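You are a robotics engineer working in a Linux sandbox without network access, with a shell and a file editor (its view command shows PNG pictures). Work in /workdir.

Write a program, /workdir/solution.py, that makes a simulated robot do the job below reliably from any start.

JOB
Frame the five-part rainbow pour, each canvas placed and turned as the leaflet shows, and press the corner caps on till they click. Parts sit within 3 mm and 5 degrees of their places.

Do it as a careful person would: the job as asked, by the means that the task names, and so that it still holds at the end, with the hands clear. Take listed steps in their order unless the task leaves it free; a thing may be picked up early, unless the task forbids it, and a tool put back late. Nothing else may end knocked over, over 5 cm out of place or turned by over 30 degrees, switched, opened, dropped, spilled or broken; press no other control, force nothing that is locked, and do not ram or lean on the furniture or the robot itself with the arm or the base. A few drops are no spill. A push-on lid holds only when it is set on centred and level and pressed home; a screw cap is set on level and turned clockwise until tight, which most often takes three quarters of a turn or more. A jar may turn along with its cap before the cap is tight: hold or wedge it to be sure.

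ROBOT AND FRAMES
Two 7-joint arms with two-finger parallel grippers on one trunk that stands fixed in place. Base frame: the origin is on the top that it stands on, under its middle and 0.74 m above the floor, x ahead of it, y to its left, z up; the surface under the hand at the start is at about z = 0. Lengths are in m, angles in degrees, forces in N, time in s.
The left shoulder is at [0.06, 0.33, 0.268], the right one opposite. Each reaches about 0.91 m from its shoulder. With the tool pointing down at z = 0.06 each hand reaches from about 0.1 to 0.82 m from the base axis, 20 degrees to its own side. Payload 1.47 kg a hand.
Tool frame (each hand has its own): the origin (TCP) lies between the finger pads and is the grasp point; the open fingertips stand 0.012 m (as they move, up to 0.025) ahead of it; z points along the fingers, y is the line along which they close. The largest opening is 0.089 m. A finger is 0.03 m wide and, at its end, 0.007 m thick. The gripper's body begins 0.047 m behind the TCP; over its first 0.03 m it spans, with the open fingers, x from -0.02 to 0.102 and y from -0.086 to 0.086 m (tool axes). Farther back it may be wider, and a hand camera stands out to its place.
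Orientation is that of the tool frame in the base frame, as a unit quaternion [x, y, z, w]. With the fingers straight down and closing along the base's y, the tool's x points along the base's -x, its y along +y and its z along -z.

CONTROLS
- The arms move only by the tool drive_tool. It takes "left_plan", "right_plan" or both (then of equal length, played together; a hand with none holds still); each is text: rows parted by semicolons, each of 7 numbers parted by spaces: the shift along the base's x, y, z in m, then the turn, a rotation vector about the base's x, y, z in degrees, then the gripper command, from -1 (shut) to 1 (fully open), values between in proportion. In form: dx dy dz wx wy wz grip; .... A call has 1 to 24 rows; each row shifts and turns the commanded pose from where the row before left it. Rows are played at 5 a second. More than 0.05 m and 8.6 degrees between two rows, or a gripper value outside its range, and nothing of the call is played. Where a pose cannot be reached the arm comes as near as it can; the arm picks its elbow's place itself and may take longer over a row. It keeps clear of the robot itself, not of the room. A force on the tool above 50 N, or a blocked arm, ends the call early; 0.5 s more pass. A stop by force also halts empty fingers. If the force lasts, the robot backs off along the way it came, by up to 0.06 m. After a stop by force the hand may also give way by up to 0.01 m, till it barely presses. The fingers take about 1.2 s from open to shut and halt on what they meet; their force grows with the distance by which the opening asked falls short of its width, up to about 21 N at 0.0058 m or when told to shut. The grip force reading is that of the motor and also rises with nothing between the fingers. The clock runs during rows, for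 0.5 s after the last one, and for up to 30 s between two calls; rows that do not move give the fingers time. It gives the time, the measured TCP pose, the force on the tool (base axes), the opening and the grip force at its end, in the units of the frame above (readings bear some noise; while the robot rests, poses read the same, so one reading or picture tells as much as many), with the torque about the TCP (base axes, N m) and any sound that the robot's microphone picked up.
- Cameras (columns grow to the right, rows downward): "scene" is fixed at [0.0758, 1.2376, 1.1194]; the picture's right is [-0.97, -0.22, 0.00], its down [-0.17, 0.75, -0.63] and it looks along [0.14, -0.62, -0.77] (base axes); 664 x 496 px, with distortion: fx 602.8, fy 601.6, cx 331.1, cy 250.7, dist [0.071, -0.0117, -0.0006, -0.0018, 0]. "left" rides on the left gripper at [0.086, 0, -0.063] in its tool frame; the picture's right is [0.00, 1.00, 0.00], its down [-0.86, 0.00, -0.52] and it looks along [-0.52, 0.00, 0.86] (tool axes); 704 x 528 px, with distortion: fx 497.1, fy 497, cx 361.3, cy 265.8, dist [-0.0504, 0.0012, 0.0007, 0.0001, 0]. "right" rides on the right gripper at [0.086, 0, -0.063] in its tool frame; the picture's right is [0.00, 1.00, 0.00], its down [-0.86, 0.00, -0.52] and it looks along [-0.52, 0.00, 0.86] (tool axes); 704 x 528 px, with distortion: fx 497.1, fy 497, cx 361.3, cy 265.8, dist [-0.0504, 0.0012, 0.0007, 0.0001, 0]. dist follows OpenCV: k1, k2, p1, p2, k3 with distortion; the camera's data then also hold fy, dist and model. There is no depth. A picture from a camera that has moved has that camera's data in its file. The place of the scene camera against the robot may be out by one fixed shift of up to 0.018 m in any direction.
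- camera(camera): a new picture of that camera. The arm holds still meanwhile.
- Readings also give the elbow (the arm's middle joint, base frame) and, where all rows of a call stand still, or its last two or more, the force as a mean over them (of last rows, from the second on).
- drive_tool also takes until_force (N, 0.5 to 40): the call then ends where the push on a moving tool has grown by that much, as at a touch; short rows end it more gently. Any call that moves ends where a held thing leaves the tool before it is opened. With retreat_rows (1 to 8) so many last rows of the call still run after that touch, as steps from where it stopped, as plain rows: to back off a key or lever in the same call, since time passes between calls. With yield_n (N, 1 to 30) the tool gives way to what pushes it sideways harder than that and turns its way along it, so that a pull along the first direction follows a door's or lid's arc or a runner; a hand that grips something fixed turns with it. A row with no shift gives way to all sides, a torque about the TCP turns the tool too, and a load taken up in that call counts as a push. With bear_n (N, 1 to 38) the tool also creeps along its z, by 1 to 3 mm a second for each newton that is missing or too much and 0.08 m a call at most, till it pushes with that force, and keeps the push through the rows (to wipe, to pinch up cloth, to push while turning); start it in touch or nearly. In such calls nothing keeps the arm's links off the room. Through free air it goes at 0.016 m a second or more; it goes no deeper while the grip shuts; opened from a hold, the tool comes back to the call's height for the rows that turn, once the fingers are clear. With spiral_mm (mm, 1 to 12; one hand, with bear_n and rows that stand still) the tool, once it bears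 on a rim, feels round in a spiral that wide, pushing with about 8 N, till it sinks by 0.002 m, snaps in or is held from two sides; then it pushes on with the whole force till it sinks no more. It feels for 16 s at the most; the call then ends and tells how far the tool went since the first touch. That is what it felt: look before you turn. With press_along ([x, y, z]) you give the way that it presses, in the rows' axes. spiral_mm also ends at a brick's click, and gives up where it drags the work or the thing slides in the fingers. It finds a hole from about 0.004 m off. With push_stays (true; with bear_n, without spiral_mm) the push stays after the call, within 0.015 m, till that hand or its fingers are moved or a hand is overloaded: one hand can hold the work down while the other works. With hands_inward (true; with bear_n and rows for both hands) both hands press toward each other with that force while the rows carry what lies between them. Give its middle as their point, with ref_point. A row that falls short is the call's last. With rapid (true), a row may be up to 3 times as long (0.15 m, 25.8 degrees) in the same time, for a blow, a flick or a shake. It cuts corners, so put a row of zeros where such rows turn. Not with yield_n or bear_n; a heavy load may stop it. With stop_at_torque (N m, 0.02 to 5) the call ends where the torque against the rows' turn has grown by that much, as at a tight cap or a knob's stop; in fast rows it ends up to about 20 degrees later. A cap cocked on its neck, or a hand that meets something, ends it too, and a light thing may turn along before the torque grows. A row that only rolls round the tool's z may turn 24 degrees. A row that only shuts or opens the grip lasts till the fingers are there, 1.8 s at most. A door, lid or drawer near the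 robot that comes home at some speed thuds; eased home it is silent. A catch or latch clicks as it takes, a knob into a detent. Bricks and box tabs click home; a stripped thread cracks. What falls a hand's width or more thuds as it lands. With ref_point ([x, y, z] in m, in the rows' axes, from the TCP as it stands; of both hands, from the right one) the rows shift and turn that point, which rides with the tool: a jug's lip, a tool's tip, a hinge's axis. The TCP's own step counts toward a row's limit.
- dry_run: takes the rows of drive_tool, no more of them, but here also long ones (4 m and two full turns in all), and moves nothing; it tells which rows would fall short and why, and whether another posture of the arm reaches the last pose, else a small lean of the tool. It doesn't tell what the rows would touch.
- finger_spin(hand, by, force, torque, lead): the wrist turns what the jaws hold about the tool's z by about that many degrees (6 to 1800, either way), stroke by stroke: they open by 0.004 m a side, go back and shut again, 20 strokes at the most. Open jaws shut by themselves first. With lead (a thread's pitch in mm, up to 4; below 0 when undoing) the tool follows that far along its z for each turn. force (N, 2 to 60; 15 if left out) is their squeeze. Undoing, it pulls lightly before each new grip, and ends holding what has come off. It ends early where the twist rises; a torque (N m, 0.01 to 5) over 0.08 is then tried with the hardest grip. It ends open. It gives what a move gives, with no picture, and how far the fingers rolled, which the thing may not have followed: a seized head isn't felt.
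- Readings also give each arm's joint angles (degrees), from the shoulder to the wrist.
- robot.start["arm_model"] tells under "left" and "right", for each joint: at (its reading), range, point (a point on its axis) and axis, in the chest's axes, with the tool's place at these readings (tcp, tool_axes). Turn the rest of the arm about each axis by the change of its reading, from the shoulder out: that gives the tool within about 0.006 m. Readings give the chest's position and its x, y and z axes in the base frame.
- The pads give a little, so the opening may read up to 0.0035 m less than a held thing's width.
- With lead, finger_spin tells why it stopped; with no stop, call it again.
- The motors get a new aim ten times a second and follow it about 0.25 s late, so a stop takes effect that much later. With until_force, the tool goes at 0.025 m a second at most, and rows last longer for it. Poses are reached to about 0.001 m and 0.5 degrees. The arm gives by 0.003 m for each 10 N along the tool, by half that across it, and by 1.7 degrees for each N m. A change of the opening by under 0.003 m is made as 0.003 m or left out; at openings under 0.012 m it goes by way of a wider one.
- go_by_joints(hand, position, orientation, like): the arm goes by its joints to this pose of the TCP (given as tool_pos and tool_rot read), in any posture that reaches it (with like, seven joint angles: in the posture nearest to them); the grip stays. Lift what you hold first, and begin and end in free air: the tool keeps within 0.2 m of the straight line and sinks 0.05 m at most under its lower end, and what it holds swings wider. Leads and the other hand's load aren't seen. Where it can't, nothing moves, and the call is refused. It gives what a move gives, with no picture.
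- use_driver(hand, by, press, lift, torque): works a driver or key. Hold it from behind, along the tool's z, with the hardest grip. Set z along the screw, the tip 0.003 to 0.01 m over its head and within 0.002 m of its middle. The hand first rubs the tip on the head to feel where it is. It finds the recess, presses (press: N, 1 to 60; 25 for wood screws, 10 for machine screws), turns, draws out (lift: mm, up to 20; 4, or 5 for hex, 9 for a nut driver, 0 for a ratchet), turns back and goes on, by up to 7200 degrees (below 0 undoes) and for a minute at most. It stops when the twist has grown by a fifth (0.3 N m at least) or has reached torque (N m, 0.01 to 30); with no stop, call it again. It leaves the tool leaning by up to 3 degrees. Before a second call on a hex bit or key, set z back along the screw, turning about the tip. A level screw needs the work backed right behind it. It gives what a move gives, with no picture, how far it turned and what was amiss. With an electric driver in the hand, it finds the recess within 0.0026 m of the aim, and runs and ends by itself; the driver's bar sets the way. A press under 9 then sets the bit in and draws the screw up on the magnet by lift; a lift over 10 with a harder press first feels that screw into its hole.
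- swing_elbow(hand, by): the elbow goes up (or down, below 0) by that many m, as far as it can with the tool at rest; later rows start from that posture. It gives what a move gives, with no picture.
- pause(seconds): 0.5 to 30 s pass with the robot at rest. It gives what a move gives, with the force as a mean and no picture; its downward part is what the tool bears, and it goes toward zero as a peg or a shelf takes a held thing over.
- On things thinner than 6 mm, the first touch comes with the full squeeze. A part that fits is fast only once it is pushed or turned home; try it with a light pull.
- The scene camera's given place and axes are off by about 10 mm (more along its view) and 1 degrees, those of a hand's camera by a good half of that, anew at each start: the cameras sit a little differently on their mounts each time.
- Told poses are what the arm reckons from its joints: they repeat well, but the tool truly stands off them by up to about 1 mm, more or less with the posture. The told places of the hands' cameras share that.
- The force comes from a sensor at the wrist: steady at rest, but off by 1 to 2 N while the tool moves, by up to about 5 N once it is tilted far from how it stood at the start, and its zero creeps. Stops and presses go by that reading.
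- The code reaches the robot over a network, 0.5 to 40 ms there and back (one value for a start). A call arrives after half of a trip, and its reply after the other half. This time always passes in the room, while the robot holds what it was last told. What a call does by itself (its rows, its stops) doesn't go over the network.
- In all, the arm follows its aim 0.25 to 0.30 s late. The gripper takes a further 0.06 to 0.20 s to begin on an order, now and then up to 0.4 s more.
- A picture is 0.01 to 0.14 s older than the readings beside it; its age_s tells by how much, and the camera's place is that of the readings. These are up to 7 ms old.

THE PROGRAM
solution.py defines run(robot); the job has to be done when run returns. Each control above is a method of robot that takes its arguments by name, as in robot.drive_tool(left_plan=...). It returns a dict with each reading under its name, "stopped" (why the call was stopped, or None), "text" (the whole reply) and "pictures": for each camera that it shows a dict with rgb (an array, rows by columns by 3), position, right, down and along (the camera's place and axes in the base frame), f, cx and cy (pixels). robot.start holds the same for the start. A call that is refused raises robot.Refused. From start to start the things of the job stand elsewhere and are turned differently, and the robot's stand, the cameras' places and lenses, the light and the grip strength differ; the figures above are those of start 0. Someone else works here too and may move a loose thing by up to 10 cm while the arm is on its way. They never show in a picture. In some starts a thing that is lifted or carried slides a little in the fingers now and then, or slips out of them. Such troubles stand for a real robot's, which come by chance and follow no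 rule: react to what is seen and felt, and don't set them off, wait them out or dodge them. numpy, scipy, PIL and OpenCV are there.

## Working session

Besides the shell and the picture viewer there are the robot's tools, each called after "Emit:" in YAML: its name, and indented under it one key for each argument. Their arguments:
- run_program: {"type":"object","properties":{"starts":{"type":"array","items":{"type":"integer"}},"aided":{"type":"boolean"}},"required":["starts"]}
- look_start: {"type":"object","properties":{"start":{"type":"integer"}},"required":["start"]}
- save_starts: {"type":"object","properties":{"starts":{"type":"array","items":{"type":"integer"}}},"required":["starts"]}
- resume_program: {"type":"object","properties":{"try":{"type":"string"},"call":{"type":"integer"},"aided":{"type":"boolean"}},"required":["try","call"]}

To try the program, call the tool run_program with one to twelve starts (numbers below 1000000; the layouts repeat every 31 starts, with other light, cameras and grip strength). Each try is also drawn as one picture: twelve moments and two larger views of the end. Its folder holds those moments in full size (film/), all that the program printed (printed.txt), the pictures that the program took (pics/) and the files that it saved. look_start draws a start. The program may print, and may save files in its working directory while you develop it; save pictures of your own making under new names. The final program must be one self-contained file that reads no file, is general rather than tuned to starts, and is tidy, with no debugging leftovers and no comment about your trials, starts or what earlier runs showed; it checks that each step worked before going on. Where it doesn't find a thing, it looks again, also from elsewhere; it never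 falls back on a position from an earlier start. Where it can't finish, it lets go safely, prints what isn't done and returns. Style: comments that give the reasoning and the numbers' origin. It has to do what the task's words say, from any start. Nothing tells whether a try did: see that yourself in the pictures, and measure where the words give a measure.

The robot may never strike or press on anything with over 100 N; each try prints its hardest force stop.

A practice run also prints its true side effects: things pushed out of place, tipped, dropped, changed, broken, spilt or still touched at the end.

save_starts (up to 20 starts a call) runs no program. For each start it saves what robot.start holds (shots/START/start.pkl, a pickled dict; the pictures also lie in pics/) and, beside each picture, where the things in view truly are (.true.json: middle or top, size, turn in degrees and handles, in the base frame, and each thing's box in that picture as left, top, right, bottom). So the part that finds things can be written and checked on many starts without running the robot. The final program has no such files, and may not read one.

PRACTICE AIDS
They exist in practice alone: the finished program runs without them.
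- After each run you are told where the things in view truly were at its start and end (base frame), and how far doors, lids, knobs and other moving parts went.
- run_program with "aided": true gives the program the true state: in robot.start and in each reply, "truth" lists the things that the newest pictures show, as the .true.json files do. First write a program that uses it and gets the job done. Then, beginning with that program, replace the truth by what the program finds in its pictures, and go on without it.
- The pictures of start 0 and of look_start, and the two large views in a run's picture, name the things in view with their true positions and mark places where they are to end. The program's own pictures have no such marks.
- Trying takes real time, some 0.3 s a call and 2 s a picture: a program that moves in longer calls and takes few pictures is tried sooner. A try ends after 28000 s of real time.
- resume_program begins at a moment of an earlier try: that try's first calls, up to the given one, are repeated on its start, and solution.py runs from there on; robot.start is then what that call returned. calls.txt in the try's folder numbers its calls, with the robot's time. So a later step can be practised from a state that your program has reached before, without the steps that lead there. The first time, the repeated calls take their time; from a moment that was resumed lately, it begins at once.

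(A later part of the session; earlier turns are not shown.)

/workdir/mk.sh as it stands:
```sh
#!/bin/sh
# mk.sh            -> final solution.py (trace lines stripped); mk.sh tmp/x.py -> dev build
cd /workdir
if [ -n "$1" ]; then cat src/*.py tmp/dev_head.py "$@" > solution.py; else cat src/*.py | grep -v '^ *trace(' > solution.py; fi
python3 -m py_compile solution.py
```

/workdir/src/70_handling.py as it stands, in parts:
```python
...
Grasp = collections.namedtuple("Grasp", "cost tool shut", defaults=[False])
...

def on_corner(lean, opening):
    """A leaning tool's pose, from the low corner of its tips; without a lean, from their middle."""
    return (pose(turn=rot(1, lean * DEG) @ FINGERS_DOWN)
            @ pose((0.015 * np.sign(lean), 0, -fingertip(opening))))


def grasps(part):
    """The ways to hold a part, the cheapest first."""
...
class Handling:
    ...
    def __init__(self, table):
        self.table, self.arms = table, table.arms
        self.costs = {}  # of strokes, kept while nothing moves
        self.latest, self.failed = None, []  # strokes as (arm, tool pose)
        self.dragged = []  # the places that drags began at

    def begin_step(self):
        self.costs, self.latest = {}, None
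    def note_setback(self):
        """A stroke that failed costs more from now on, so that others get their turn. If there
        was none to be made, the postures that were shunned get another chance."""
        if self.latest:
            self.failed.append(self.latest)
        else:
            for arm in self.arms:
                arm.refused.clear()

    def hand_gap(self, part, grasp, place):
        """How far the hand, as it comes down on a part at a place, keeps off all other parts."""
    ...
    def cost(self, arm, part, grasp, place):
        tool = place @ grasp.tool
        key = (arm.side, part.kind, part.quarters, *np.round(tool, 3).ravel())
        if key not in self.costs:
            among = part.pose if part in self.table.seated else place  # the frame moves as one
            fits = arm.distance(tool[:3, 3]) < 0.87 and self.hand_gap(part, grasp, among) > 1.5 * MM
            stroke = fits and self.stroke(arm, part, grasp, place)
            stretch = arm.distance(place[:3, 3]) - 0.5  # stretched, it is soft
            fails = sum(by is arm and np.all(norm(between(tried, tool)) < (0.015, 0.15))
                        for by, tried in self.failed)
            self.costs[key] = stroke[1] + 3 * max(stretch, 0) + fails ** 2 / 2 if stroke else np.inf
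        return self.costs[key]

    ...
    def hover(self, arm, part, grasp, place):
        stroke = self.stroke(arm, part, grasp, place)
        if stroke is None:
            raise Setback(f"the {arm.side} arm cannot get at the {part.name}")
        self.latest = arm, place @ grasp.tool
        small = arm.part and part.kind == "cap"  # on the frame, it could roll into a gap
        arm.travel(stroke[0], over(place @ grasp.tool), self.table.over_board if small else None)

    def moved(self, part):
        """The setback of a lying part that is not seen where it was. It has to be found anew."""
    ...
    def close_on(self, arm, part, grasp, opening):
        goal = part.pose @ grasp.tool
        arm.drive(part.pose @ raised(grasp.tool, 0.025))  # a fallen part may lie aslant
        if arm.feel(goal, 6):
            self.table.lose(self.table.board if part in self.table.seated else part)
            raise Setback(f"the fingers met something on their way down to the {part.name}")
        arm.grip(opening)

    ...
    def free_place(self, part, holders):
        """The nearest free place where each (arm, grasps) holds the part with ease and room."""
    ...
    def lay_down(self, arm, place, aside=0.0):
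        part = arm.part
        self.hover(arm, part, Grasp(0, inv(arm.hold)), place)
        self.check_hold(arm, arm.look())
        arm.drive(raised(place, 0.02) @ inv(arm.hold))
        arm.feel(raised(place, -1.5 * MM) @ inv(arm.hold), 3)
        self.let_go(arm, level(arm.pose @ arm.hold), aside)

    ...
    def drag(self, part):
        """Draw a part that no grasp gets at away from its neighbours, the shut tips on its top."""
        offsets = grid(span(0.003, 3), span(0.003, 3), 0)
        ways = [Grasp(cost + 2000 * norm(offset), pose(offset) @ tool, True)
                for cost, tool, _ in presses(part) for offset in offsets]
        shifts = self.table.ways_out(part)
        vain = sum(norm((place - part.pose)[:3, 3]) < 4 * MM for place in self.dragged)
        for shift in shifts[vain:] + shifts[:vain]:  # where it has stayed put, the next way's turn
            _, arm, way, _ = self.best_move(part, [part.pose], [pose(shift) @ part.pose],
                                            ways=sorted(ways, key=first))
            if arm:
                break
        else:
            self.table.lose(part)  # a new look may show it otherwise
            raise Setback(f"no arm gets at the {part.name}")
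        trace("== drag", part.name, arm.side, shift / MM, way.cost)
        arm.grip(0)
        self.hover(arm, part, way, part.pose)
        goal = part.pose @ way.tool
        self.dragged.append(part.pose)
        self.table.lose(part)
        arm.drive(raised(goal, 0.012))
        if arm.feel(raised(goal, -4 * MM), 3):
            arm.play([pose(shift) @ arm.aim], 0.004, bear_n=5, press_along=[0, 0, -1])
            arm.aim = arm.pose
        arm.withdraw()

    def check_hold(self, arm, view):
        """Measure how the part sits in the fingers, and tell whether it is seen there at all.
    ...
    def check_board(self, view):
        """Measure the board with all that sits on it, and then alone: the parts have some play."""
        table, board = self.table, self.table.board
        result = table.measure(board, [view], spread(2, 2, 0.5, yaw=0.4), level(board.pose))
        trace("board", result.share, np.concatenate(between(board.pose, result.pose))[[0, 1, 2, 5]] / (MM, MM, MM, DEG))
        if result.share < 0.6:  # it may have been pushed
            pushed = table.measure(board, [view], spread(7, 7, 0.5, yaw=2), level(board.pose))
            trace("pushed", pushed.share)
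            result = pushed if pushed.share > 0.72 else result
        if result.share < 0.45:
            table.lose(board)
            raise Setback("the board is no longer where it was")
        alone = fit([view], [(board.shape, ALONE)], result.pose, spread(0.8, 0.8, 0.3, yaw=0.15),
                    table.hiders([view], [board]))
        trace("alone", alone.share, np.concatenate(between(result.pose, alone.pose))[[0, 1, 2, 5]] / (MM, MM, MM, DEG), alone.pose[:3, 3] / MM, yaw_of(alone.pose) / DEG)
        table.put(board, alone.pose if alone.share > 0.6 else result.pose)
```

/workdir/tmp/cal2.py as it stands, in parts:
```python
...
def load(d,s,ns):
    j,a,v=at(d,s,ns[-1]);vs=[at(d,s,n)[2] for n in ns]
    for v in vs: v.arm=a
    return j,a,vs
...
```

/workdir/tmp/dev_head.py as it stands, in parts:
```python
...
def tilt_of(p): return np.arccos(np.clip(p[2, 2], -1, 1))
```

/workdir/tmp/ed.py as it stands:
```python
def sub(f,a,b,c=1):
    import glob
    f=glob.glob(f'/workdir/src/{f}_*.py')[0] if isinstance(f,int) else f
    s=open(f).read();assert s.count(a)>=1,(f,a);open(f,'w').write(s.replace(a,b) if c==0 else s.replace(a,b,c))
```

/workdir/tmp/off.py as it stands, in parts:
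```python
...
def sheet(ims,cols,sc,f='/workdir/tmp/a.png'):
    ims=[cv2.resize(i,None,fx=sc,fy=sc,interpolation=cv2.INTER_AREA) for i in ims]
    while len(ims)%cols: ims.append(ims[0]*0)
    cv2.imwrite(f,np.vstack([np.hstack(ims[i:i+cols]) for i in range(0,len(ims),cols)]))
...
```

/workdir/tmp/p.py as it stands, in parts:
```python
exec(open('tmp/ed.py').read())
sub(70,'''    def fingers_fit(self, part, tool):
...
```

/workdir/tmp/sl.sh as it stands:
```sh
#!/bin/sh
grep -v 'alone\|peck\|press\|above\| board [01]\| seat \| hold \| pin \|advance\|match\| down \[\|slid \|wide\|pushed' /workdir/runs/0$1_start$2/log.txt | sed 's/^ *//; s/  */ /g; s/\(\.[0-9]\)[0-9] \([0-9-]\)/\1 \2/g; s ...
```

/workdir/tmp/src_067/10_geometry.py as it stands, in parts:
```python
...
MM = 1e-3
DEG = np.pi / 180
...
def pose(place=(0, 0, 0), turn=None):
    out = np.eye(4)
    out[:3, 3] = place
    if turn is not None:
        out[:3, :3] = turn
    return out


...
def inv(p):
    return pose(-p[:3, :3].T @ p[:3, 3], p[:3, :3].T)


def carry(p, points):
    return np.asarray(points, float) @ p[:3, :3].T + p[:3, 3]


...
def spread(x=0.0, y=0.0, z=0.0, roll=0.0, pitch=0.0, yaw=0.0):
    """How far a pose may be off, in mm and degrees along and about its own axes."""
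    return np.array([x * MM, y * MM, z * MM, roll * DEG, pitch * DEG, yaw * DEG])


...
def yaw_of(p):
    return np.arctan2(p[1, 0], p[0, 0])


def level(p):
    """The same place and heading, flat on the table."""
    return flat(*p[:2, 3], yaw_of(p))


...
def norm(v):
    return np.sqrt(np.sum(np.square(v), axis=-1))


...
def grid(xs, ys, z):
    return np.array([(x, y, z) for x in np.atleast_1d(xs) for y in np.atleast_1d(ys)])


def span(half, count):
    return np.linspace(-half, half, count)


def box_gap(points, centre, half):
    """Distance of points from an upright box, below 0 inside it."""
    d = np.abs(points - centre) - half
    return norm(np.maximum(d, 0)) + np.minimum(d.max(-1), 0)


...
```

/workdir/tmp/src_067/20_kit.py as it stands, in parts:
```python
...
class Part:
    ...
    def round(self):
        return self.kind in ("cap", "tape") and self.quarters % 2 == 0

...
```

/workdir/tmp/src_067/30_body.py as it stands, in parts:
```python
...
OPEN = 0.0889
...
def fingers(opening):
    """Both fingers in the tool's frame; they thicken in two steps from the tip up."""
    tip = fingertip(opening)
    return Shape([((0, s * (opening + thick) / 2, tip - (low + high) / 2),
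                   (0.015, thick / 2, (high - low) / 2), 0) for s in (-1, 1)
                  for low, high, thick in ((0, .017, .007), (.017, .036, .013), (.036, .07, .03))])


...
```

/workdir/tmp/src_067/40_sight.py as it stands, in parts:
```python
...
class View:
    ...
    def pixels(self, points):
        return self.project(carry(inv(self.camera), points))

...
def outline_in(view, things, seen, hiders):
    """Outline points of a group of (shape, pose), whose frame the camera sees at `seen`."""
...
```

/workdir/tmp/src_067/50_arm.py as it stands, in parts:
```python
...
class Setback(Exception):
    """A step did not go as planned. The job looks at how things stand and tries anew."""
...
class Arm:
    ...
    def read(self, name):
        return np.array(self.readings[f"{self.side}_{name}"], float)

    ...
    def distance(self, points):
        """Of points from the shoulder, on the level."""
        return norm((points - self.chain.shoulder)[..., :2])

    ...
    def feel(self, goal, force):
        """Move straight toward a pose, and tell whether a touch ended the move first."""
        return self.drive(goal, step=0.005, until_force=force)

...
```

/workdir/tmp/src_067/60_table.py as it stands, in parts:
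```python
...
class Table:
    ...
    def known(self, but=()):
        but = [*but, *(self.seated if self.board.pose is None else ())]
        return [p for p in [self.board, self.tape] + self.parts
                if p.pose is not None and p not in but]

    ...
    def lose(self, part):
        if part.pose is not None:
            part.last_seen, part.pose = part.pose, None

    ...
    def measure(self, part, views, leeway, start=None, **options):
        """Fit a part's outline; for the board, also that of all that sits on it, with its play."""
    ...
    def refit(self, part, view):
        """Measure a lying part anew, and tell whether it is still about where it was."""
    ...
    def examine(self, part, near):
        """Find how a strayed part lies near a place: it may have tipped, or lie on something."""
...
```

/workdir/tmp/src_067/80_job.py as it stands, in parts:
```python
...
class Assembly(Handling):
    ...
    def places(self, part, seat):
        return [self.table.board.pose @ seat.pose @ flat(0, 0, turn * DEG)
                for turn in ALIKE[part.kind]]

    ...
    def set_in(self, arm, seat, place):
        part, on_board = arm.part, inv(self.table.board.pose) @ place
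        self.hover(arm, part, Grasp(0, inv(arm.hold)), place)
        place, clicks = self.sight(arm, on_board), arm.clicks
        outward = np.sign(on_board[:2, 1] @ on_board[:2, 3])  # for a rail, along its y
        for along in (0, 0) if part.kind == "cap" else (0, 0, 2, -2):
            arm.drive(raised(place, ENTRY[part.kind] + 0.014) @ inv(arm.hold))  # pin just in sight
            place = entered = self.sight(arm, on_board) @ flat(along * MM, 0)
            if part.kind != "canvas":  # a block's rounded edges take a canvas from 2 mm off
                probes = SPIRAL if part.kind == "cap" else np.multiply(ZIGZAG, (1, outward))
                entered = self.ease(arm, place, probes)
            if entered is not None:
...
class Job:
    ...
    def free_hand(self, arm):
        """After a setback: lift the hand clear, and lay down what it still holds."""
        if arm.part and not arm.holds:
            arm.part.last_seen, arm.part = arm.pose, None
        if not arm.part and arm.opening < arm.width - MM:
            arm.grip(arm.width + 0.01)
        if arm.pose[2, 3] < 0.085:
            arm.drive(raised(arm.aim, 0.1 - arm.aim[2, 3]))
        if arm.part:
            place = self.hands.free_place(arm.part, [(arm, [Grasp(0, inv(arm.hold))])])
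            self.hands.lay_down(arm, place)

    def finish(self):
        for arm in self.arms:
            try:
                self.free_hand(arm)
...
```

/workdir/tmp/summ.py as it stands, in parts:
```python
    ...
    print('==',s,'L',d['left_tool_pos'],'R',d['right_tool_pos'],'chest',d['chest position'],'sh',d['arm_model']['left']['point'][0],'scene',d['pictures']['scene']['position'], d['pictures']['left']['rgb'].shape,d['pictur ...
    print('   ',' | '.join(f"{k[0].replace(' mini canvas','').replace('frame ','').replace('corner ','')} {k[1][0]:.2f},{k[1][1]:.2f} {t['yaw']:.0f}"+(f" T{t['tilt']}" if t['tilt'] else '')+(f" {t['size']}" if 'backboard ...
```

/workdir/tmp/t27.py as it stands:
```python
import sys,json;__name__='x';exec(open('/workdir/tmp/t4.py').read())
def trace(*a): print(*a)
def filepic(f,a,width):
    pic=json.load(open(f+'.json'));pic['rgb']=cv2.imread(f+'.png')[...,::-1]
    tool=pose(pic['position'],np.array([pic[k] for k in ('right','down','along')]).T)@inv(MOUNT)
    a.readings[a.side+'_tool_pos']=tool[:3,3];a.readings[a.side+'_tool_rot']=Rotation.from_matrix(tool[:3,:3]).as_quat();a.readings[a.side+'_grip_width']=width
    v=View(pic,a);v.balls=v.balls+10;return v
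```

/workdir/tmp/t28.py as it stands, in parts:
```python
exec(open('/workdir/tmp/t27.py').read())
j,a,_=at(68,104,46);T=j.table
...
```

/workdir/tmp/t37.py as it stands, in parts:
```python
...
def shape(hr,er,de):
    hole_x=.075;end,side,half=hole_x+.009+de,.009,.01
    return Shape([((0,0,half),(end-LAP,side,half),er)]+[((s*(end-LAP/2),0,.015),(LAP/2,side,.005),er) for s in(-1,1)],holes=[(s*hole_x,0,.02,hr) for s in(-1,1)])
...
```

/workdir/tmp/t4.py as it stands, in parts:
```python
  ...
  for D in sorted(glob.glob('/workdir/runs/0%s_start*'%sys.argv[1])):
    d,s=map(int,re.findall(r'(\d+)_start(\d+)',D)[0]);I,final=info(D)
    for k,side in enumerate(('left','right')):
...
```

```bash
cd /workdir && cat > tmp/t29.py <<'E'
exec(open('/workdir/tmp/t27.py').read())
def trace(*a): pass
import time
from multiprocessing import Pool
C=[]
for f in sorted(glob.glob('runs/05[49]_start*/log.txt')+glob.glob('runs/06[018]_start*/log.txt')):
    d,s=map(int,re.findall(r'(\d+)_start(\d+)',f)[0])
    for m in re.finditer(r'v(\d+) board (0\.\d\d)',open(f).read()):
        if float(m[2])<.72: C.append((d,s,int(m[1]),float(m[2])))
def one(c):
    d,s,n,sh=c;j,a,v=at(d,s,n);T=j.table;b=T.board
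    if b.pose is None: return c,None
    if a.part: j.hands.check_hold(a,v)
    L=spread(2,2,.5,yaw=.4);b0=level(b.pose);r=T.measure(b,[v],L,b0);t=time.time()
    rs=[T.measure(b,[v],L,pose(sft)@b0) for sft in grid(span(.002,2),span(.002,2),0)]
    w=max(rs,key=lambda o:o.share);tr=[x['centre'] for x in j.truth or [] if 'backboard' in x['name']]
    e=lambda o:(norm(o.pose[:2,3]-tr[0][:2])/MM if tr else -1)
    return c,(a.part and a.part.name,r.share,w.share,norm((w.pose-r.pose)[:2,3])/MM,e(r),e(w),time.time()-t)
with Pool(4) as P:
    R=P.map(one,C)
print(len(R))
for c,o in R:
    if o and (o[3]>.5 or o[2]-o[1]>.08): print(c,o[0],np.array(o[1:]))
E
nproc; timeout 550 python3 tmp/t29.py
```

```text
2Traceback (most recent call last):
  File "/workdir/tmp/t29.py", line 20, in <module>
    R=P.map(one,C)
    return self._map_async(func, iterable, mapstar, chunksize).get()
           ~~~~~~~~~~~~~~~~~~~~~~~~~~~~~~~~~~~~~~~~~~~~~~~~~~~~~~~^^
    raise self._value
    put(task)
    ~~~^^^^^^
    self._send_bytes(_ForkingPickler.dumps(obj))
                     ~~~~~~~~~~~~~~~~~~~~~^^^^^
    cls(buf, protocol).dump(obj)
    ~~~~~~~~~~~~~~~~~~~~~~~^^^^^
_pickle.PicklingError: Can't pickle <function one at 0x7f6a684939c0>: import of module 'x' failed
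```

```bash
cd /workdir && python3 - <<'E'
s=open('tmp/t29.py').read()
s=s.replace("with Pool(4) as P:\n    R=P.map(one,C)","R=[one(c) for c in C]")
open('tmp/t29.py','w').write(s)
E
timeout 550 python3 tmp/t29.py
```

```text
63
(54, 72, 53, 0.58) long rail [0.58 0.65 2.4  2.58 1.11 0.49]
(59, 86, 42, 0.66) yellow canvas [0.66 0.7  1.6  1.25 2.05 0.38]
(59, 86, 44, 0.66) None [0.68 0.74 0.81 1.02 1.28 0.4 ]
(59, 86, 62, 0.66) short rail [0.66 0.7  0.86 1.31 0.67 0.54]
(59, 86, 63, 0.57) short rail [0.57 0.85 2.39 1.56 0.92 0.6 ]
(59, 86, 78, 0.71) None [0.71 0.73 0.69 0.97 1.63 0.59]
(59, 87, 33, 0.65) yellow canvas [0.65 0.9  1.42 0.6  0.82 0.51]
(61, 90, 22, 0.68) yellow canvas [0.68 0.86 0.5  0.8  0.5  0.29]
(61, 91, 89, 0.37) long rail [0.37 0.75 1.63 1.7  0.22 0.45]
(61, 91, 118, 0.37) long rail [0.37 0.45 2.15 1.04 1.18 0.5 ]
(61, 91, 371, 0.56) cap [0.56 0.61 2.45 1.45 3.5  0.59]
(68, 104, 32, 0.68) None [0.77 0.8  0.62 0.8  0.65 0.41]
(68, 104, 35, 0.71) red canvas [0.71 0.83 0.74 0.23 0.65 0.51]
```

```bash
cd /workdir && python3 - <<'E'
exec(open('tmp/ed.py').read())
sub(70,'''        result = table.measure(board, [view], spread(2, 2, 0.5, yaw=0.4), level(board.pose))
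''','''        measure = functools.partial(table.measure, board, [view], spread(2, 2, 0.5, yaw=0.4))
        result = measure(level(board.pose))
''')
sub(70,'''        if result.share < 0.6:  # it may have been pushed
''','''        if result.share < 0.72:  # black on black, the fit is apt to settle on false edges nearby
            anew = max((measure(pose(shift) @ level(board.pose))
                        for shift in grid(span(0.002, 2), span(0.002, 2), 0)),
                       key=lambda other: other.share)
            trace("anew", anew.share, (anew.pose - board.pose)[:3, 3] / MM)
            result = anew if anew.share > result.share + 0.07 else result
        if result.share < 0.6:  # it may have been pushed
''')
sub(70,'''        stroke = self.stroke(arm, part, grasp, place)
        if stroke is None:
            raise Setback(f"the {arm.side} arm cannot get at the {part.name}")
        self.latest = arm, place @ grasp.tool
''','''        self.latest = arm, place @ grasp.tool
        stroke = self.stroke(arm, part, grasp, place)
        if stroke is None:
            raise Setback(f"the {arm.side} arm cannot get at the {part.name}")
''')
sub(80,'''        part, on_board = arm.part, inv(self.table.board.pose) @ place
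        self.hover(arm, part, Grasp(0, inv(arm.hold)), place)
''','''        part, grasp = arm.part, Grasp(0, inv(arm.hold))
        if not self.stroke(arm, part, grasp, place):  # held a little otherwise than was planned
            place = min([place] + self.places(part, seat),
                        key=functools.partial(self.cost, arm, part, grasp))
        on_board = inv(self.table.board.pose) @ place
        self.hover(arm, part, grasp, place)
''')
sub(80,'''            place = self.hands.free_place(arm.part, [(arm, [Grasp(0, inv(arm.hold))])])
            self.hands.lay_down(arm, place)
''','''            try:
                place = self.hands.free_place(arm.part, [(arm, [Grasp(0, inv(arm.hold))])])
            except Setback:  # a long rail takes much room; it goes back to where it was taken from
                place = arm.part.last_seen
            self.hands.lay_down(arm, place)
''')
E
python3 - <<'E'
import json,glob
for f in sorted(glob.glob('/workdir/runs/069_start116/pics/*.json'))[16:75]:
    p=json.load(open(f));print(f.split('/')[-1][:5],[round(x*1000) for x in p['position']],end='; ')
E
```

```text
041_r [492, -276, 530]; 043_r [338, -290, 434]; 046_l [488, 439, 530]; 048_l [494, 263, 508]; 052_l [466, 560, 155]; 065_l [349, 134, 530]; 068_l [397, 52, 245]; 070_l [379, 19, 239]; 072_l [445, 86, 239]; 076_l [386, -6, 165]; 083_l [380, 142, 530]; 086_l [403, 99, 247]; 088_l [378, 19, 239]; 091_l [445, 85, 239]; 098_r [386, -6, 165]; 111_l [349, 134, 530]; 113_l [398, 52, 245]; 115_l [378, 19, 239]; 117_l [445, 84, 239]; 123_r [376, -31, 149]; 130_l [349, 133, 531]; 136_l [400, 74, 245]; 138_l [382, 41, 239]; 141_l [314, 107, 239]; 144_l [427, 160, 158]; 151_l [318, 81, 530]; 153_l [413, 105, 245]; 156_l [446, 86, 239]; 158_l [380, 20, 239]; 165_r [429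, 159, 157]; 172_r [351, 29, 530]; 174_r [365, 64, 246]; 176_r [379, 154, 239]; 184_l [378, 21, 239]; 192_r [426, 129, 177]; 199_r [350, 28, 530]; 201_r [365, 62, 246]; 203_r [378, 153, 238]; 211_l [378, 20, 239]; 214_l [425, 130, 177]; 221_l [328, 50, 530]; 223_l [380, 60, 246]; 225_l [379, 154, 239]; 227_l [446, 87, 239]; 230_l [375, -33, 147]; 238_l [138, 43, 150]; 240_l [152, 41, 112]; 248_l [141, 40, 159]; 250_l [411, 662, 155]; 261_l [188, 105, 166]; 263_l [189, 108, 124]; 270_l [188, 107, 173]; 275_r [394, -68, 154]; 281_r [461, -141, 530]; 283_r [496, -101, 245]; 285_r [516, -67, 238]; 287_r [450, -133, 239]; 291_r [428, -127, 155]; 302_r [195, 175, 167]; 
```

```bash
cd /workdir && python3 - <<'E'
import cv2,numpy as np,glob
ns=['052','068','076','098','123','144','165','192','214','230','275','291']
ims=[]
for n in ns:
    im=cv2.resize(cv2.imread(glob.glob(f'runs/069_start116/pics/{n}_*.png')[0]),None,fx=.45,fy=.45,interpolation=cv2.INTER_AREA);cv2.putText(im,n,(4,18),0,.6,(0,0,255),2);ims.append(im)
cv2.imwrite('tmp/a.png',np.vstack([np.hstack(ims[i:i+4]) for i in (0,4,8)]))
E
```

```text
(no output)
```

View /workdir/tmp/a.png

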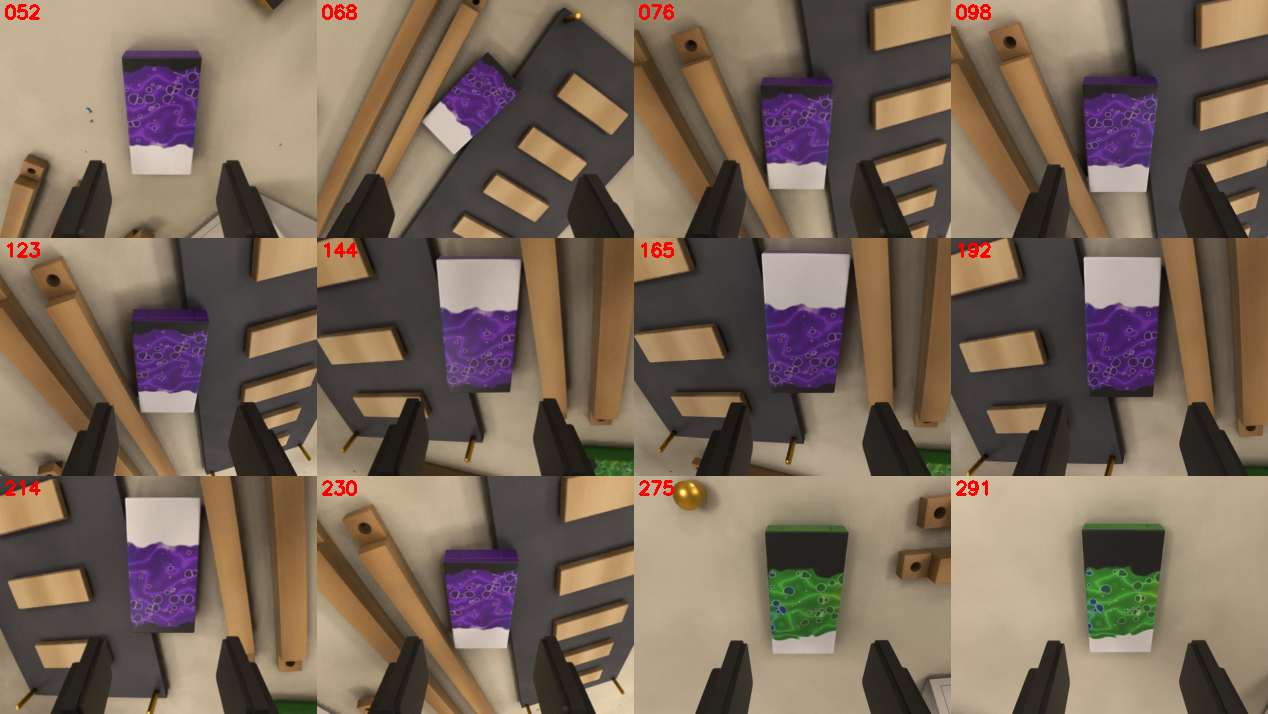

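```bash
cd /workdir && ./mk.sh tmp/e_job.py
```

```text
(no output)
```

Emit:
run_program:
  starts: [116]
  aided: true

```text
start 116: the program ran to its end; ended at 817 s after 568 calls; force stops 1, the hardest at 50 N; side effects: none; picture: runs/070_start116/film.png
truly, at the start (base frame, m): frame backboard middle [0.28, 0.169, 0.02], turned -94.0 degrees; red mini canvas middle [0.238, -0.337, 0.008], turned 16.0 degrees; yellow mini canvas middle [0.512, 0.635, 0.008], turned -14.0 degrees; green mini canvas middle [0.48, -0.079, 0.008], turned -98.0 degrees; blue mini canvas middle [0.355, 0.593, 0.008], turned 141.0 degrees; purple mini canvas middle [0.506, 0.482, 0.008], turned -151.0 degrees; long frame rail middle [0.428, 0.194, 0.01], turned -90.0 degrees; short frame rail middle [0.552, 0.268, 0.01], turned 84.0 degrees; long frame rail middle [0.472, 0.185, 0.01], turned -92.0 degrees; short frame rail middle [0.27, -0.1, 0.01], turned -21.0 degrees; corner cap middle [0.299, -0.222, 0.008], turned -152.0 degrees; corner cap middle [0.462, -0.324, 0.008], turned -148.0 degrees; corner cap middle [0.125, -0.174, 0.008], turned -163.0 degrees; corner cap middle [0.401, -0.137, 0.008], turned 62.0 degrees; frame leaflet middle [0.702, 0.237, 0.133], turned -93.0 degrees; masking tape middle [0.72, -0.36, 0.013], turned -70.0 degrees
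truly, at the end (base frame, m): frame backboard middle [0.281, 0.169, 0.02], turned -94.0 degrees; red mini canvas middle [0.289, 0.304, 0.019], turned -94.0 degrees; yellow mini canvas middle [0.285, 0.237, 0.019], turned -94.0 degrees; green mini canvas middle [0.28, 0.169, 0.019], turned -94.0 degrees; blue mini canvas middle [0.277, 0.101, 0.019], turned -94.0 degrees; purple mini canvas middle [0.272, 0.034, 0.019], turned -94.0 degrees; long frame rail middle [0.205, 0.174, 0.021], turned 86.0 degrees; short frame rail middle [0.293, 0.355, 0.021], turned -4.0 degrees; long frame rail middle [0.356, 0.164, 0.021], turned 86.0 degrees; short frame rail middle [0.269, -0.017, 0.021], turned 176.0 degrees; corner cap middle [0.194, -0.012, 0.039], turned 80.0 degrees; corner cap middle [0.343, -0.022, 0.039], turned -112.0 degrees; corner cap middle [0.218, 0.359, 0.039], turned -161.0 degrees; corner cap middle [0.367, 0.35, 0.039], turned 136.0 degrees
Setback: left arm: stopped (left hand): the held thing left the tool; the commanded pose is now the measured o
Setback: left arm: stopped in row 4 (left hand): the held thing left the tool; the commanded pose is now the m
The frame is finished. cpu 74
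```

```bash
cd /workdir && tmp/sl.sh 70 116 70; grep -n 'limit\|passed' runs/070_start116/moves.txt | cut -c1-200;  grep -n 'as much as' runs/070_start116/moves.txt | head -8 | cut -c1-130
```

```text
v16 == purple left 0.0 0.00|the fingers did not close on the purple|v21 ex 0.9 0 [594.8 525.6 0.1 ] -148.9 0.43|v21 == blue left 0.0 0.00|v23 anew 0.69 [-0.1 0.7 -0. ]|v25 anew 0.75 [ 0.7 0.5 -0.14]|v25 == green right 0.1 0.00|v29 == yellow left 0.4 0.00|v33 == purple left 1.0 0.00|left arm: stopped (left hand): the held thing left the tool; the comma|v38 ex 0.6 0 [271.0 39.2 17.36] -91.9 11.62|v38 == drag purple left [ 0.8 -8.5 -0. ] 0.00|v42 ex 0.5 0 [272.5 35.3 17.01] -92.7 12.39|v42 == relay purple left left [0.4 0.5 ] 0.50|v44 == purple left 0.0 0.00|v48 relay? 4.0 2.9 0.68|v48 == red left 4.0 2.50|v55 == long rail left 0.0 0.00|v60 == long rail right 0.5 0.00|v64 anew 0.87 [-0.0 -0.0 0.03]|v68 == short rail left 0.0 0.00|left arm: stopped in row 4 (left hand): the held thing left the tool; |v74 ex 0.5 2 [ 269.7 -101.1 -0.72] -20.6 0.68|REFUSED go_by_joints [ 0.1 -0.3 0.47] [117. -48. -23. 135. -1. 173. -2|v85 ex 0.8 0 [ 268.8 -100.6 0.09] 159.2 0.29|v85 == short rail left 0.0 0.00|v89 == short rail left 0.3 0.00|v96 == cap right 0.0 0.00|v101 == cap left 0.2 0.00|v104 anew 0.69 [-0.5 -0.3 -0.54]|v106 == cap left 0.3 0.00|v109 anew 0.68 [0.2 0.0 0.18]|v111 == cap left 2.2 0.90|The frame is finished.|

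115:154 216.1 drive l [0.2725, 0.0429, 0.0551] w 0.0 g 18.2 F [-1.1, 0.5, 1.9]  stopped in row 3 (left hand): the force on the tool passed its limit a
```

```bash
cd /workdir && sed -n '100,118p' runs/070_start116/moves.txt | cut -c1-170; sed -n '/v33 ==/,/v44 ==/p' runs/070_start116/log.txt | cut -c1-260; grep -H 'passed its limit' runs/06*/moves.txt | cut -c6-130
```

```text
135 182.8 go_by l [0.5835, 0.3443, 0.1386] w 0.0409 g 12.8 F [-0.2, 0.4, 0.0]  
136 184.1 go_by l [0.555, 0.2632, 0.1354] w 0.0409 g 12.9 F [0.0, 0.2, 0.0]  
137 185.4 go_by l [0.5125, 0.1907, 0.1307] w 0.0409 g 12.6 F [-0.2, 0.2, -0.1]  
138 186.8 go_by l [0.4608, 0.1307, 0.1261] w 0.0409 g 12.3 F [0.1, 0.5, 0.6]  
139 188.1 go_by l [0.4007, 0.0841, 0.1185] w 0.0409 g 12.7 F [-0.7, 0.4, 0.1]  
140 190.5 go_by l [0.2712, 0.0332, 0.1032] w 0.0355 g 0.0 F [-0.2, 0.5, -0.2]  stopped (left hand): the held thing left the tool; the commanded pose 
141 193.9 go_by l [0.3116, 0.1283, 0.4314] w 0.0355 g 0.1 F [-0.5, 0.9, 0.4]  
142 195.4 drive l [0.3116, 0.1283, 0.4314] w 0.0887 g 0.0 F [-0.6, 0.8, 0.3]  
144 197.6 go_by l [0.3272, 0.0418, 0.148] w 0.0887 g 0.0 F [-0.9, 0.8, 0.2]  
146 199.0 go_by l [0.2681, 0.0421, 0.1645] w 0.0887 g 0.1 F [-0.6, 0.5, 0.2]  
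148 201.7 go_by l [0.258, 0.0525, 0.1638] w 0.0887 g 0.1 F [0.1, 0.3, 0.0]  
150 208.2 drive l [0.2582, 0.0524, 0.1639] w 0.0 g 19.1 F [0.0, 0.2, 0.2]  
151 212.3 go_by l [0.272, 0.0604, 0.1219] w 0.0 g 19.7 F [-0.3, 0.4, 0.3]  
152 213.4 drive l [0.2713, 0.0473, 0.0686] w 0.0 g 19.7 F [-0.3, 0.3, 0.6]  
153 215.0 drive l [0.2718, 0.0469, 0.0556] w 0.0 g 19.6 F [-0.3, 0.6, 0.8]  stopped in row 4 (left hand): the force on the tool changed by as much
154 216.1 drive l [0.2725, 0.0429, 0.0551] w 0.0 g 18.2 F [-1.1, 0.5, 1.9]  stopped in row 3 (left hand): the force on the tool passed its limit a
155 217.7 drive l [0.2729, 0.0568, 0.1194] w 0.0 g 19.4 F [-0.5, 0.5, 0.3]  
156 220.7 go_by l [0.1713, 0.0914, 0.4322] w 0.0 g 19.5 F [0.5, 0.2, 0.8]  
157 222.6 drive l [0.1713, 0.0913, 0.4322] w 0.0887 g 0.2 F [0.4, 0.3, 0.7]  
   v33 == purple canvas left 1.08 0.00
Setback: left arm: stopped (left hand): the held thing left the tool; the commanded pose is now the measured one
   v34 advance call 140 t 190.50
   v38 match purple canvas [273.57  41.89  10.66] 0.02 [1. 1. 1. 1. 1. 1.]
   v38 examined 0.68 0 [271.05  39.29  17.36] -91.94 11.62
   v38 advance call 149 t 201.70
   v38 == drag purple canvas left [ 0.82 -8.52 -0.  ] 0.00
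   v38 advance call 155 t 217.70
   v42 match purple canvas [269.08  35.75   8.04] 0.02 [1. 1. 1. 1. 1. 1.]
   v42 examined 0.56 0 [272.56  35.38  17.01] -92.78 12.39
   v42 advance call 164 t 228.60
   v42 == relay purple canvas left left [0.42 0.5 ] 0.50
   v44 hold 0.45 [ 0.41 -0.    0.11  0.01  0.07 -0.  ]
   v44 slid 0.99 [-1.57  0.    3.44  0.03 -0.43  0.  ]
   v44 advance call 182 t 261.60
   v44 == purple canvas left 0.03 0.00
061_start92/moves.txt:524 764.0 go_by l [0.4157, 0.4264, 0.2394] w 0.0884 g 0.0 F [-1.1, -0.1, 3.1]  stopped (left hand): the
061_start92/moves.txt:549 809.1 go_by l [0.33, 0.5095, 0.1455] w 0.02 g 22.1 F [0.6, 0.6, -0.8]  stopped (left hand): the for
061_start92/moves.txt:568 833.6 go_by l [0.3897, 0.6035, 0.174] w 0.0248 g 0.0 F [-0.1, 1.6, 5.3]  stopped (left hand): the f
061_start92/moves.txt:569 836.7 go_by l [0.3873, 0.5934, 0.1557] w 0.0248 g 0.1 F [1.8, 1.1, 5.8]  stopped (left hand): the f
061_start92/moves.txt:570 840.3 go_by l [0.386, 0.5907, 0.1469] w 0.0248 g 0.0 F [-2.4, 0.0, 10.4]  stopped (left hand): the 
061_start92/moves.txt:571 843.7 go_by l [0.3898, 0.5898, 0.1507] w 0.0248 g 0.1 F [2.9, 1.4, 6.0]  stopped (left hand): the f
061_start92/moves.txt:572 846.7 go_by l [0.3776, 0.6061, 0.1521] w 0.0248 g 0.0 F [-2.6, 1.5, 11.1]  stopped (left hand): the
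061_start92/moves.txt:573 848.3 go_by l [0.3635, 0.6113, 0.1531] w 0.0248 g 0.1 F [1.3, 2.1, 5.3]  stopped (left hand): the f
061_start92/moves.txt:574 851.2 go_by l [0.3702, 0.5999, 0.1544] w 0.0248 g 0.1 F [2.2, 1.4, 4.7]  stopped (left hand): the f
061_start92/moves.txt:575 852.9 go_by l [0.3842, 0.5902, 0.1515] w 0.0248 g 0.1 F [2.2, 0.3, 4.6]  stopped (left hand): the f
061_start92/moves.txt:576 856.3 go_by l [0.3797, 0.5858, 0.1456] w 0.0248 g 0.1 F [-1.7, 0.2, 5.7]  stopped (left hand): the 
061_start92/moves.txt:577 857.8 go_by l [0.3801, 0.5917, 0.1449] w 0.0248 g 0.2 F [-6.5, -3.1, 8.3]  stopped (left hand): the
061_start92/moves.txt:578 860.7 go_by l [0.3977, 0.5891, 0.1467] w 0.0248 g 0.0 F [-1.7, -0.9, 12.2]  stopped (left hand): th
061_start92/moves.txt:579 862.1 go_by l [0.3949, 0.5836, 0.1528] w 0.0248 g 0.0 F [2.1, 1.3, 7.2]  stopped (left hand): the f
061_start92/moves.txt:580 863.5 go_by l [0.3913, 0.5842, 0.1549] w 0.0248 g 0.1 F [3.2, -0.5, 7.5]  stopped (left hand): the 
061_start92/moves.txt:581 867.9 go_by l [0.3641, 0.5978, 0.1405] w 0.0248 g 0.0 F [-4.5, 1.8, 7.8]  stopped (left hand): the 
061_start92/moves.txt:582 869.5 go_by l [0.3641, 0.5984, 0.1426] w 0.0248 g 0.0 F [-2.3, 0.1, 6.8]  stopped (left hand): the 
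061_start92/moves.txt:583 870.8 go_by l [0.3643, 0.5955, 0.1431] w 0.0248 g 0.1 F [2.0, -1.3, 0.1]  stopped (left hand): the 
061_start92/moves.txt:584 873.5 go_by l [0.379, 0.5962, 0.1484] w 0.0248 g 0.0 F [-1.7, 0.3, 5.9]  stopped (left hand): the f
061_start92/moves.txt:906 1402.0 go_by l [0.3189, 0.5619, 0.1135] w 0.026 g 0.0 F [0.4, -0.2, -1.1]  stopped (left hand): the
064_start89/moves.txt:9 1650.2 drive r [0.265, 0.1109, 0.0554] w 0.0 g 18.9 F [-0.1, -0.7, 0.4]  stopped in row 2 (right hand
065_start89/moves.txt:9 1651.5 drive r [0.2658, 0.1104, 0.0538] w 0.0 g 19.6 F [0.0, 0.0, -1.4]  stopped in row 2 (right hand
066_start92/moves.txt:4 768.8 go_by l [0.4095, 0.419, 0.2436] w 0.0888 g 0.2 F [-0.2, -0.5, 2.2]  stopped (left hand): the fo
```

```bash
cd /workdir; cat > tmp/t28.py <<'E'
exec(open('/workdir/tmp/t27.py').read())
j,_,_=at(70,116,16);T=j.table;a=j.arms[0];H=j.hands
p=[p for p in T.parts if p.colour=='purple'][0];T.lose(p)
vs=[filepic(f'runs/069_start116/pics/{n}_left',a,OPEN) for n in ('068','070','072')]
T.look_round=lambda *x:vs
T.examine(p,np.array([.38,.08,.01]));print(p.pose)
v=filepic('runs/069_start116/pics/076_left',a,.057);print(T.refit(p,v),p.pose[:3,3]/MM,tilt_of(p.pose)/DEG)
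for g in grasps(p):
    c=H.cost(a,p,g,p.pose)
    if c<np.inf and g.cost<10:
        tool=p.pose@g.tool;low=min(carry(tool,x)[:,2].min() for x in fingers(.057).pieces)
        print('%.1f %.1f gap %.1f low %.1f'%(g.cost,c,H.hand_gap(p,g,p.pose)/MM,low/MM),end=' | ')
E
python3 tmp/t28.py; sed -n '/^def fingers/,/^$/p;/^def fingertip/,/^$/p' src/*.py
```

```text
match purple canvas [381.52  97.04  -1.08] 0.01861031896229555 [1. 1. 1. 1. 1. 1.]
examined 0.8752219337847951 0 [380.44  98.19   7.62] -14.673164152040838 11.579137993982497
[[ 0.95  0.24  0.2   0.38]
 [-0.25  0.97 -0.    0.1 ]
 [-0.2  -0.05  0.98  0.01]
 [ 0.    0.    0.    1.  ]]
True [380.41  97.53   7.64] 11.974201192981983
0.5 0.0 gap 1.5 low 6.1 | 0.5 0.0 gap 1.5 low 6.1 | 1.4 0.0 gap 2.2 low 7.2 | 1.4 0.0 gap 2.2 low 7.2 | 3.0 0.1 gap 2.1 low 6.9 | 3.0 0.1 gap 2.1 low 6.9 | 5.0 0.1 gap 2.1 low 6.5 | 8.5 0.0 gap 2.7 low 10.9 | 8.5 0.0 gap 2.7 low 10.9 | 9.4 0.1 gap 3.0 low 11.1 | 9.4 0.0 gap 2.1 low 12.1 | 9.4 0.0 gap 2.1 low 12.1 | 9.4 0.1 gap 3.0 low 11.1 | def fingertip(opening):
    """How far the tips stand ahead of the TCP: the fingers swing on links 55 mm long."""
    return np.sqrt(0.055 ** 2 - (0.0355 - (OPEN - opening) / 2) ** 2) - 0.030

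def fingers(opening):
    """Both fingers in the tool's frame; they thicken in two steps from the tip up."""
    tip = fingertip(opening)
    return Shape([((0, s * (opening + thick) / 2, tip - (low + high) / 2),
                   (0.015, thick / 2, (high - low) / 2), 0) for s in (-1, 1)
                  for low, high, thick in ((0, .017, .007), (.017, .036, .013), (.036, .07, .03))])
```

```bash
cd /workdir && cat >> tmp/t28.py <<'E'
print()
g=[g for g in grasps(p) if H.cost(a,p,g,p.pose)<np.inf][0];tool=p.pose@g.tool
for q in T.known([p]):
    pts=carry(inv(tool)@q.pose,q.shape.skin);gs=[box_gap(pts,c,h).min()/MM for c,h,_ in fingers(.057).boxes]
    if min(gs)<10: print(q.name,q.pose[:3,3]/MM,yaw_of(q.pose)/DEG,np.array(gs))
ims=[]
for w in (vs[0],v):
    im=w.rgb[...,::-1].copy()
    for u in outline_in(w,[(q.shape,q.pose) for q in T.known() if q.kind!='tape'],inv(w.camera),[])[1]: cv2.circle(im,tuple(np.rint(u).astype(int)),1,(0,255,0),-1)
    for x in fingers(.057).pieces[::3]:
        for u in w.pixels(carry(tool,x)): cv2.circle(im,tuple(np.rint(u).astype(int)),2,(0,0,255),-1)
    ims.append(im)
sheet(ims,2,1)
E
python3 tmp/t28.py | tail -3; grep -n -B2 -A12 'def skin' src/*.py
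```

```text
0.5 0.0 gap 1.5 low 6.1 | 0.5 0.0 gap 1.5 low 6.1 | 1.4 0.0 gap 2.2 low 7.2 | 1.4 0.0 gap 2.2 low 7.2 | 3.0 0.1 gap 2.1 low 6.9 | 3.0 0.1 gap 2.1 low 6.9 | 5.0 0.1 gap 2.1 low 6.5 | 8.5 0.0 gap 2.7 low 10.9 | 8.5 0.0 gap 2.7 low 10.9 | 9.4 0.1 gap 3.0 low 11.1 | 9.4 0.0 gap 2.1 low 12.1 | 9.4 0.0 gap 2.1 low 12.1 | 9.4 0.1 gap 3.0 low 11.1 | 
board [280.92 168.39   0.  ] -93.84695809453686 [42.45 48.33 60.13  8.51 25.12 43.71]
long rail [429.09 194.15   0.  ] 89.6560588243907 [ 2.75  1.53 17.44 64.58 64.62 68.  ]
src/10_geometry.py-140-
src/10_geometry.py-141-    @functools.cached_property
src/10_geometry.py:142:    def skin(self):
src/10_geometry.py-143-        """Points about 4 mm apart on the boxes' upper faces, and some on the turned pieces."""
src/10_geometry.py-144-        faces = [centre + grid(*(span(h, 2 + int(h / 0.002)) for h in half[:2]), half[2])
src/10_geometry.py-145-                 for centre, half, _ in self.boxes]
src/10_geometry.py-146-        return np.vstack(faces + [corners[::9] for corners in self.turned])
src/10_geometry.py-147-
src/10_geometry.py-148-    def rim(self, step, z):
src/10_geometry.py-149-        """Points round the box that holds the shape, at a height and at most a step apart."""
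src/10_geometry.py-150-        xs, ys = (span(h, 2 + int(2 * h / step)) for h in self.half[:2])
src/10_geometry.py-151-        return np.array([(x, y, z) for x in xs for y in ys
src/10_geometry.py-152-                         if x in xs[[0, -1]] or y in ys[[0, -1]]])
src/10_geometry.py-153-
src/10_geometry.py-154-    def hides(self, eye, points, grow=-0.3 * MM):
```

View /workdir/tmp/a.png

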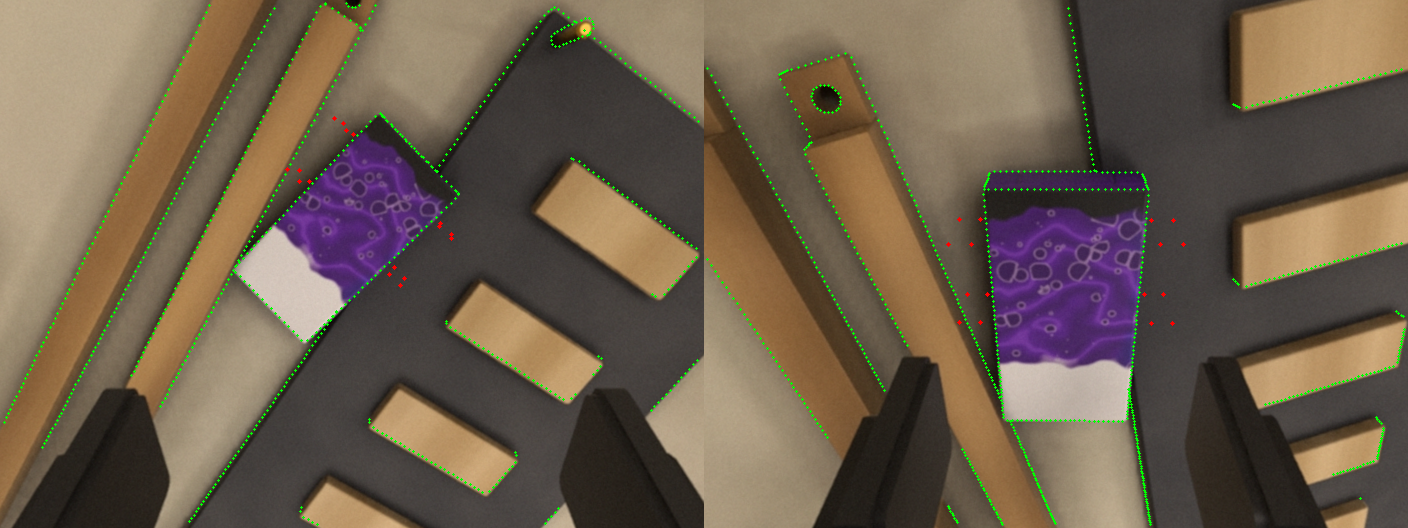

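```bash
cd /workdir && python3 - <<'E'
exec(open('tmp/ed.py').read())
sub(70,'''        self.dragged = []  # the places that drags began at
''','''        self.dragged = []  # the places that drags began at
        self.bumped = []  # the places of parts beside which the fingers met something
''')
sub(70,'''        was none to be made, the postures that were shunned get another chance."""
        if self.latest:
            self.failed.append(self.latest)
        else:
''','''        was none to be made, the postures and gaps that were shunned get another chance."""
        if self.latest:
            self.failed.append(self.latest)
        else:
            self.bumped.clear()
''')
sub(70,'''            fits = arm.distance(tool[:3, 3]) < 0.87 and self.hand_gap(part, grasp, among) > 1.5 * MM
''','''            gap = (1.5 + times_at(place, self.bumped)) * MM  # wider after each bump
            fits = arm.distance(tool[:3, 3]) < 0.87 and self.hand_gap(part, grasp, among) > gap
''')
sub(70,'''        if arm.feel(goal, 6):
''','''        if arm.feel(goal, 6):
            self.bumped.append(part.pose)
''')
sub(70,'''        vain = sum(norm((place - part.pose)[:3, 3]) < 4 * MM for place in self.dragged)
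''','''        vain = times_at(part.pose, self.dragged)
''')
sub(70,'''def on_corner(lean, opening):
''','''def times_at(place, places):
    return sum(norm((other - place)[:3, 3]) < 4 * MM for other in places)


def on_corner(lean, opening):
''')
sub(70,'''0.004, bear_n=5, press_along=[0, 0, -1])
''','''0.002, bear_n=5, press_along=[0, 0, -1],
                     until_force=15)
''')
E
./mk.sh tmp/e_job.py
```

```text
(no output)
```

Emit:
resume_program:
  try: "070_start116"
  call: 149
  aided: true

```text
start 116: the program ran to its end; ended at 680 s after 334 calls; force stops 0; side effects: none; picture: runs/071_start116/film.png
truly, at the start (base frame, m): frame backboard middle [0.28, 0.169, 0.02], turned -94.0 degrees; red mini canvas middle [0.238, -0.337, 0.008], turned 16.0 degrees; yellow mini canvas middle [0.512, 0.635, 0.008], turned -14.0 degrees; green mini canvas middle [0.48, -0.079, 0.008], turned -98.0 degrees; blue mini canvas middle [0.355, 0.593, 0.008], turned 141.0 degrees; purple mini canvas middle [0.506, 0.482, 0.008], turned -151.0 degrees; long frame rail middle [0.428, 0.194, 0.01], turned -90.0 degrees; short frame rail middle [0.552, 0.268, 0.01], turned 84.0 degrees; long frame rail middle [0.472, 0.185, 0.01], turned -92.0 degrees; short frame rail middle [0.27, -0.1, 0.01], turned -21.0 degrees; corner cap middle [0.299, -0.222, 0.008], turned -152.0 degrees; corner cap middle [0.462, -0.324, 0.008], turned -148.0 degrees; corner cap middle [0.125, -0.174, 0.008], turned -163.0 degrees; corner cap middle [0.401, -0.137, 0.008], turned 62.0 degrees; frame leaflet middle [0.702, 0.237, 0.133], turned -93.0 degrees; masking tape middle [0.72, -0.36, 0.013], turned -70.0 degrees
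truly, at the end (base frame, m): frame backboard middle [0.28, 0.168, 0.02], turned -94.0 degrees; red mini canvas middle [0.289, 0.304, 0.019], turned -94.0 degrees; yellow mini canvas middle [0.285, 0.236, 0.019], turned -94.0 degrees; green mini canvas middle [0.281, 0.169, 0.019], turned -94.0 degrees; blue mini canvas middle [0.277, 0.101, 0.019], turned -94.0 degrees; purple mini canvas middle [0.271, 0.032, 0.019], turned -94.0 degrees; long frame rail middle [0.205, 0.174, 0.021], turned 86.0 degrees; short frame rail middle [0.293, 0.354, 0.021], turned -4.0 degrees; long frame rail middle [0.356, 0.163, 0.021], turned 86.0 degrees; short frame rail middle [0.268, -0.017, 0.021], turned -4.0 degrees; corner cap middle [0.193, -0.012, 0.039], turned 111.0 degrees; corner cap middle [0.343, -0.022, 0.039], turned 159.0 degrees; corner cap middle [0.218, 0.359, 0.039], turned -163.0 degrees; corner cap middle [0.368, 0.349, 0.039], turned -15.0 degrees
resumed from /workdir/runs/070_start116/states.pkl
The frame is finished. cpu 37
```

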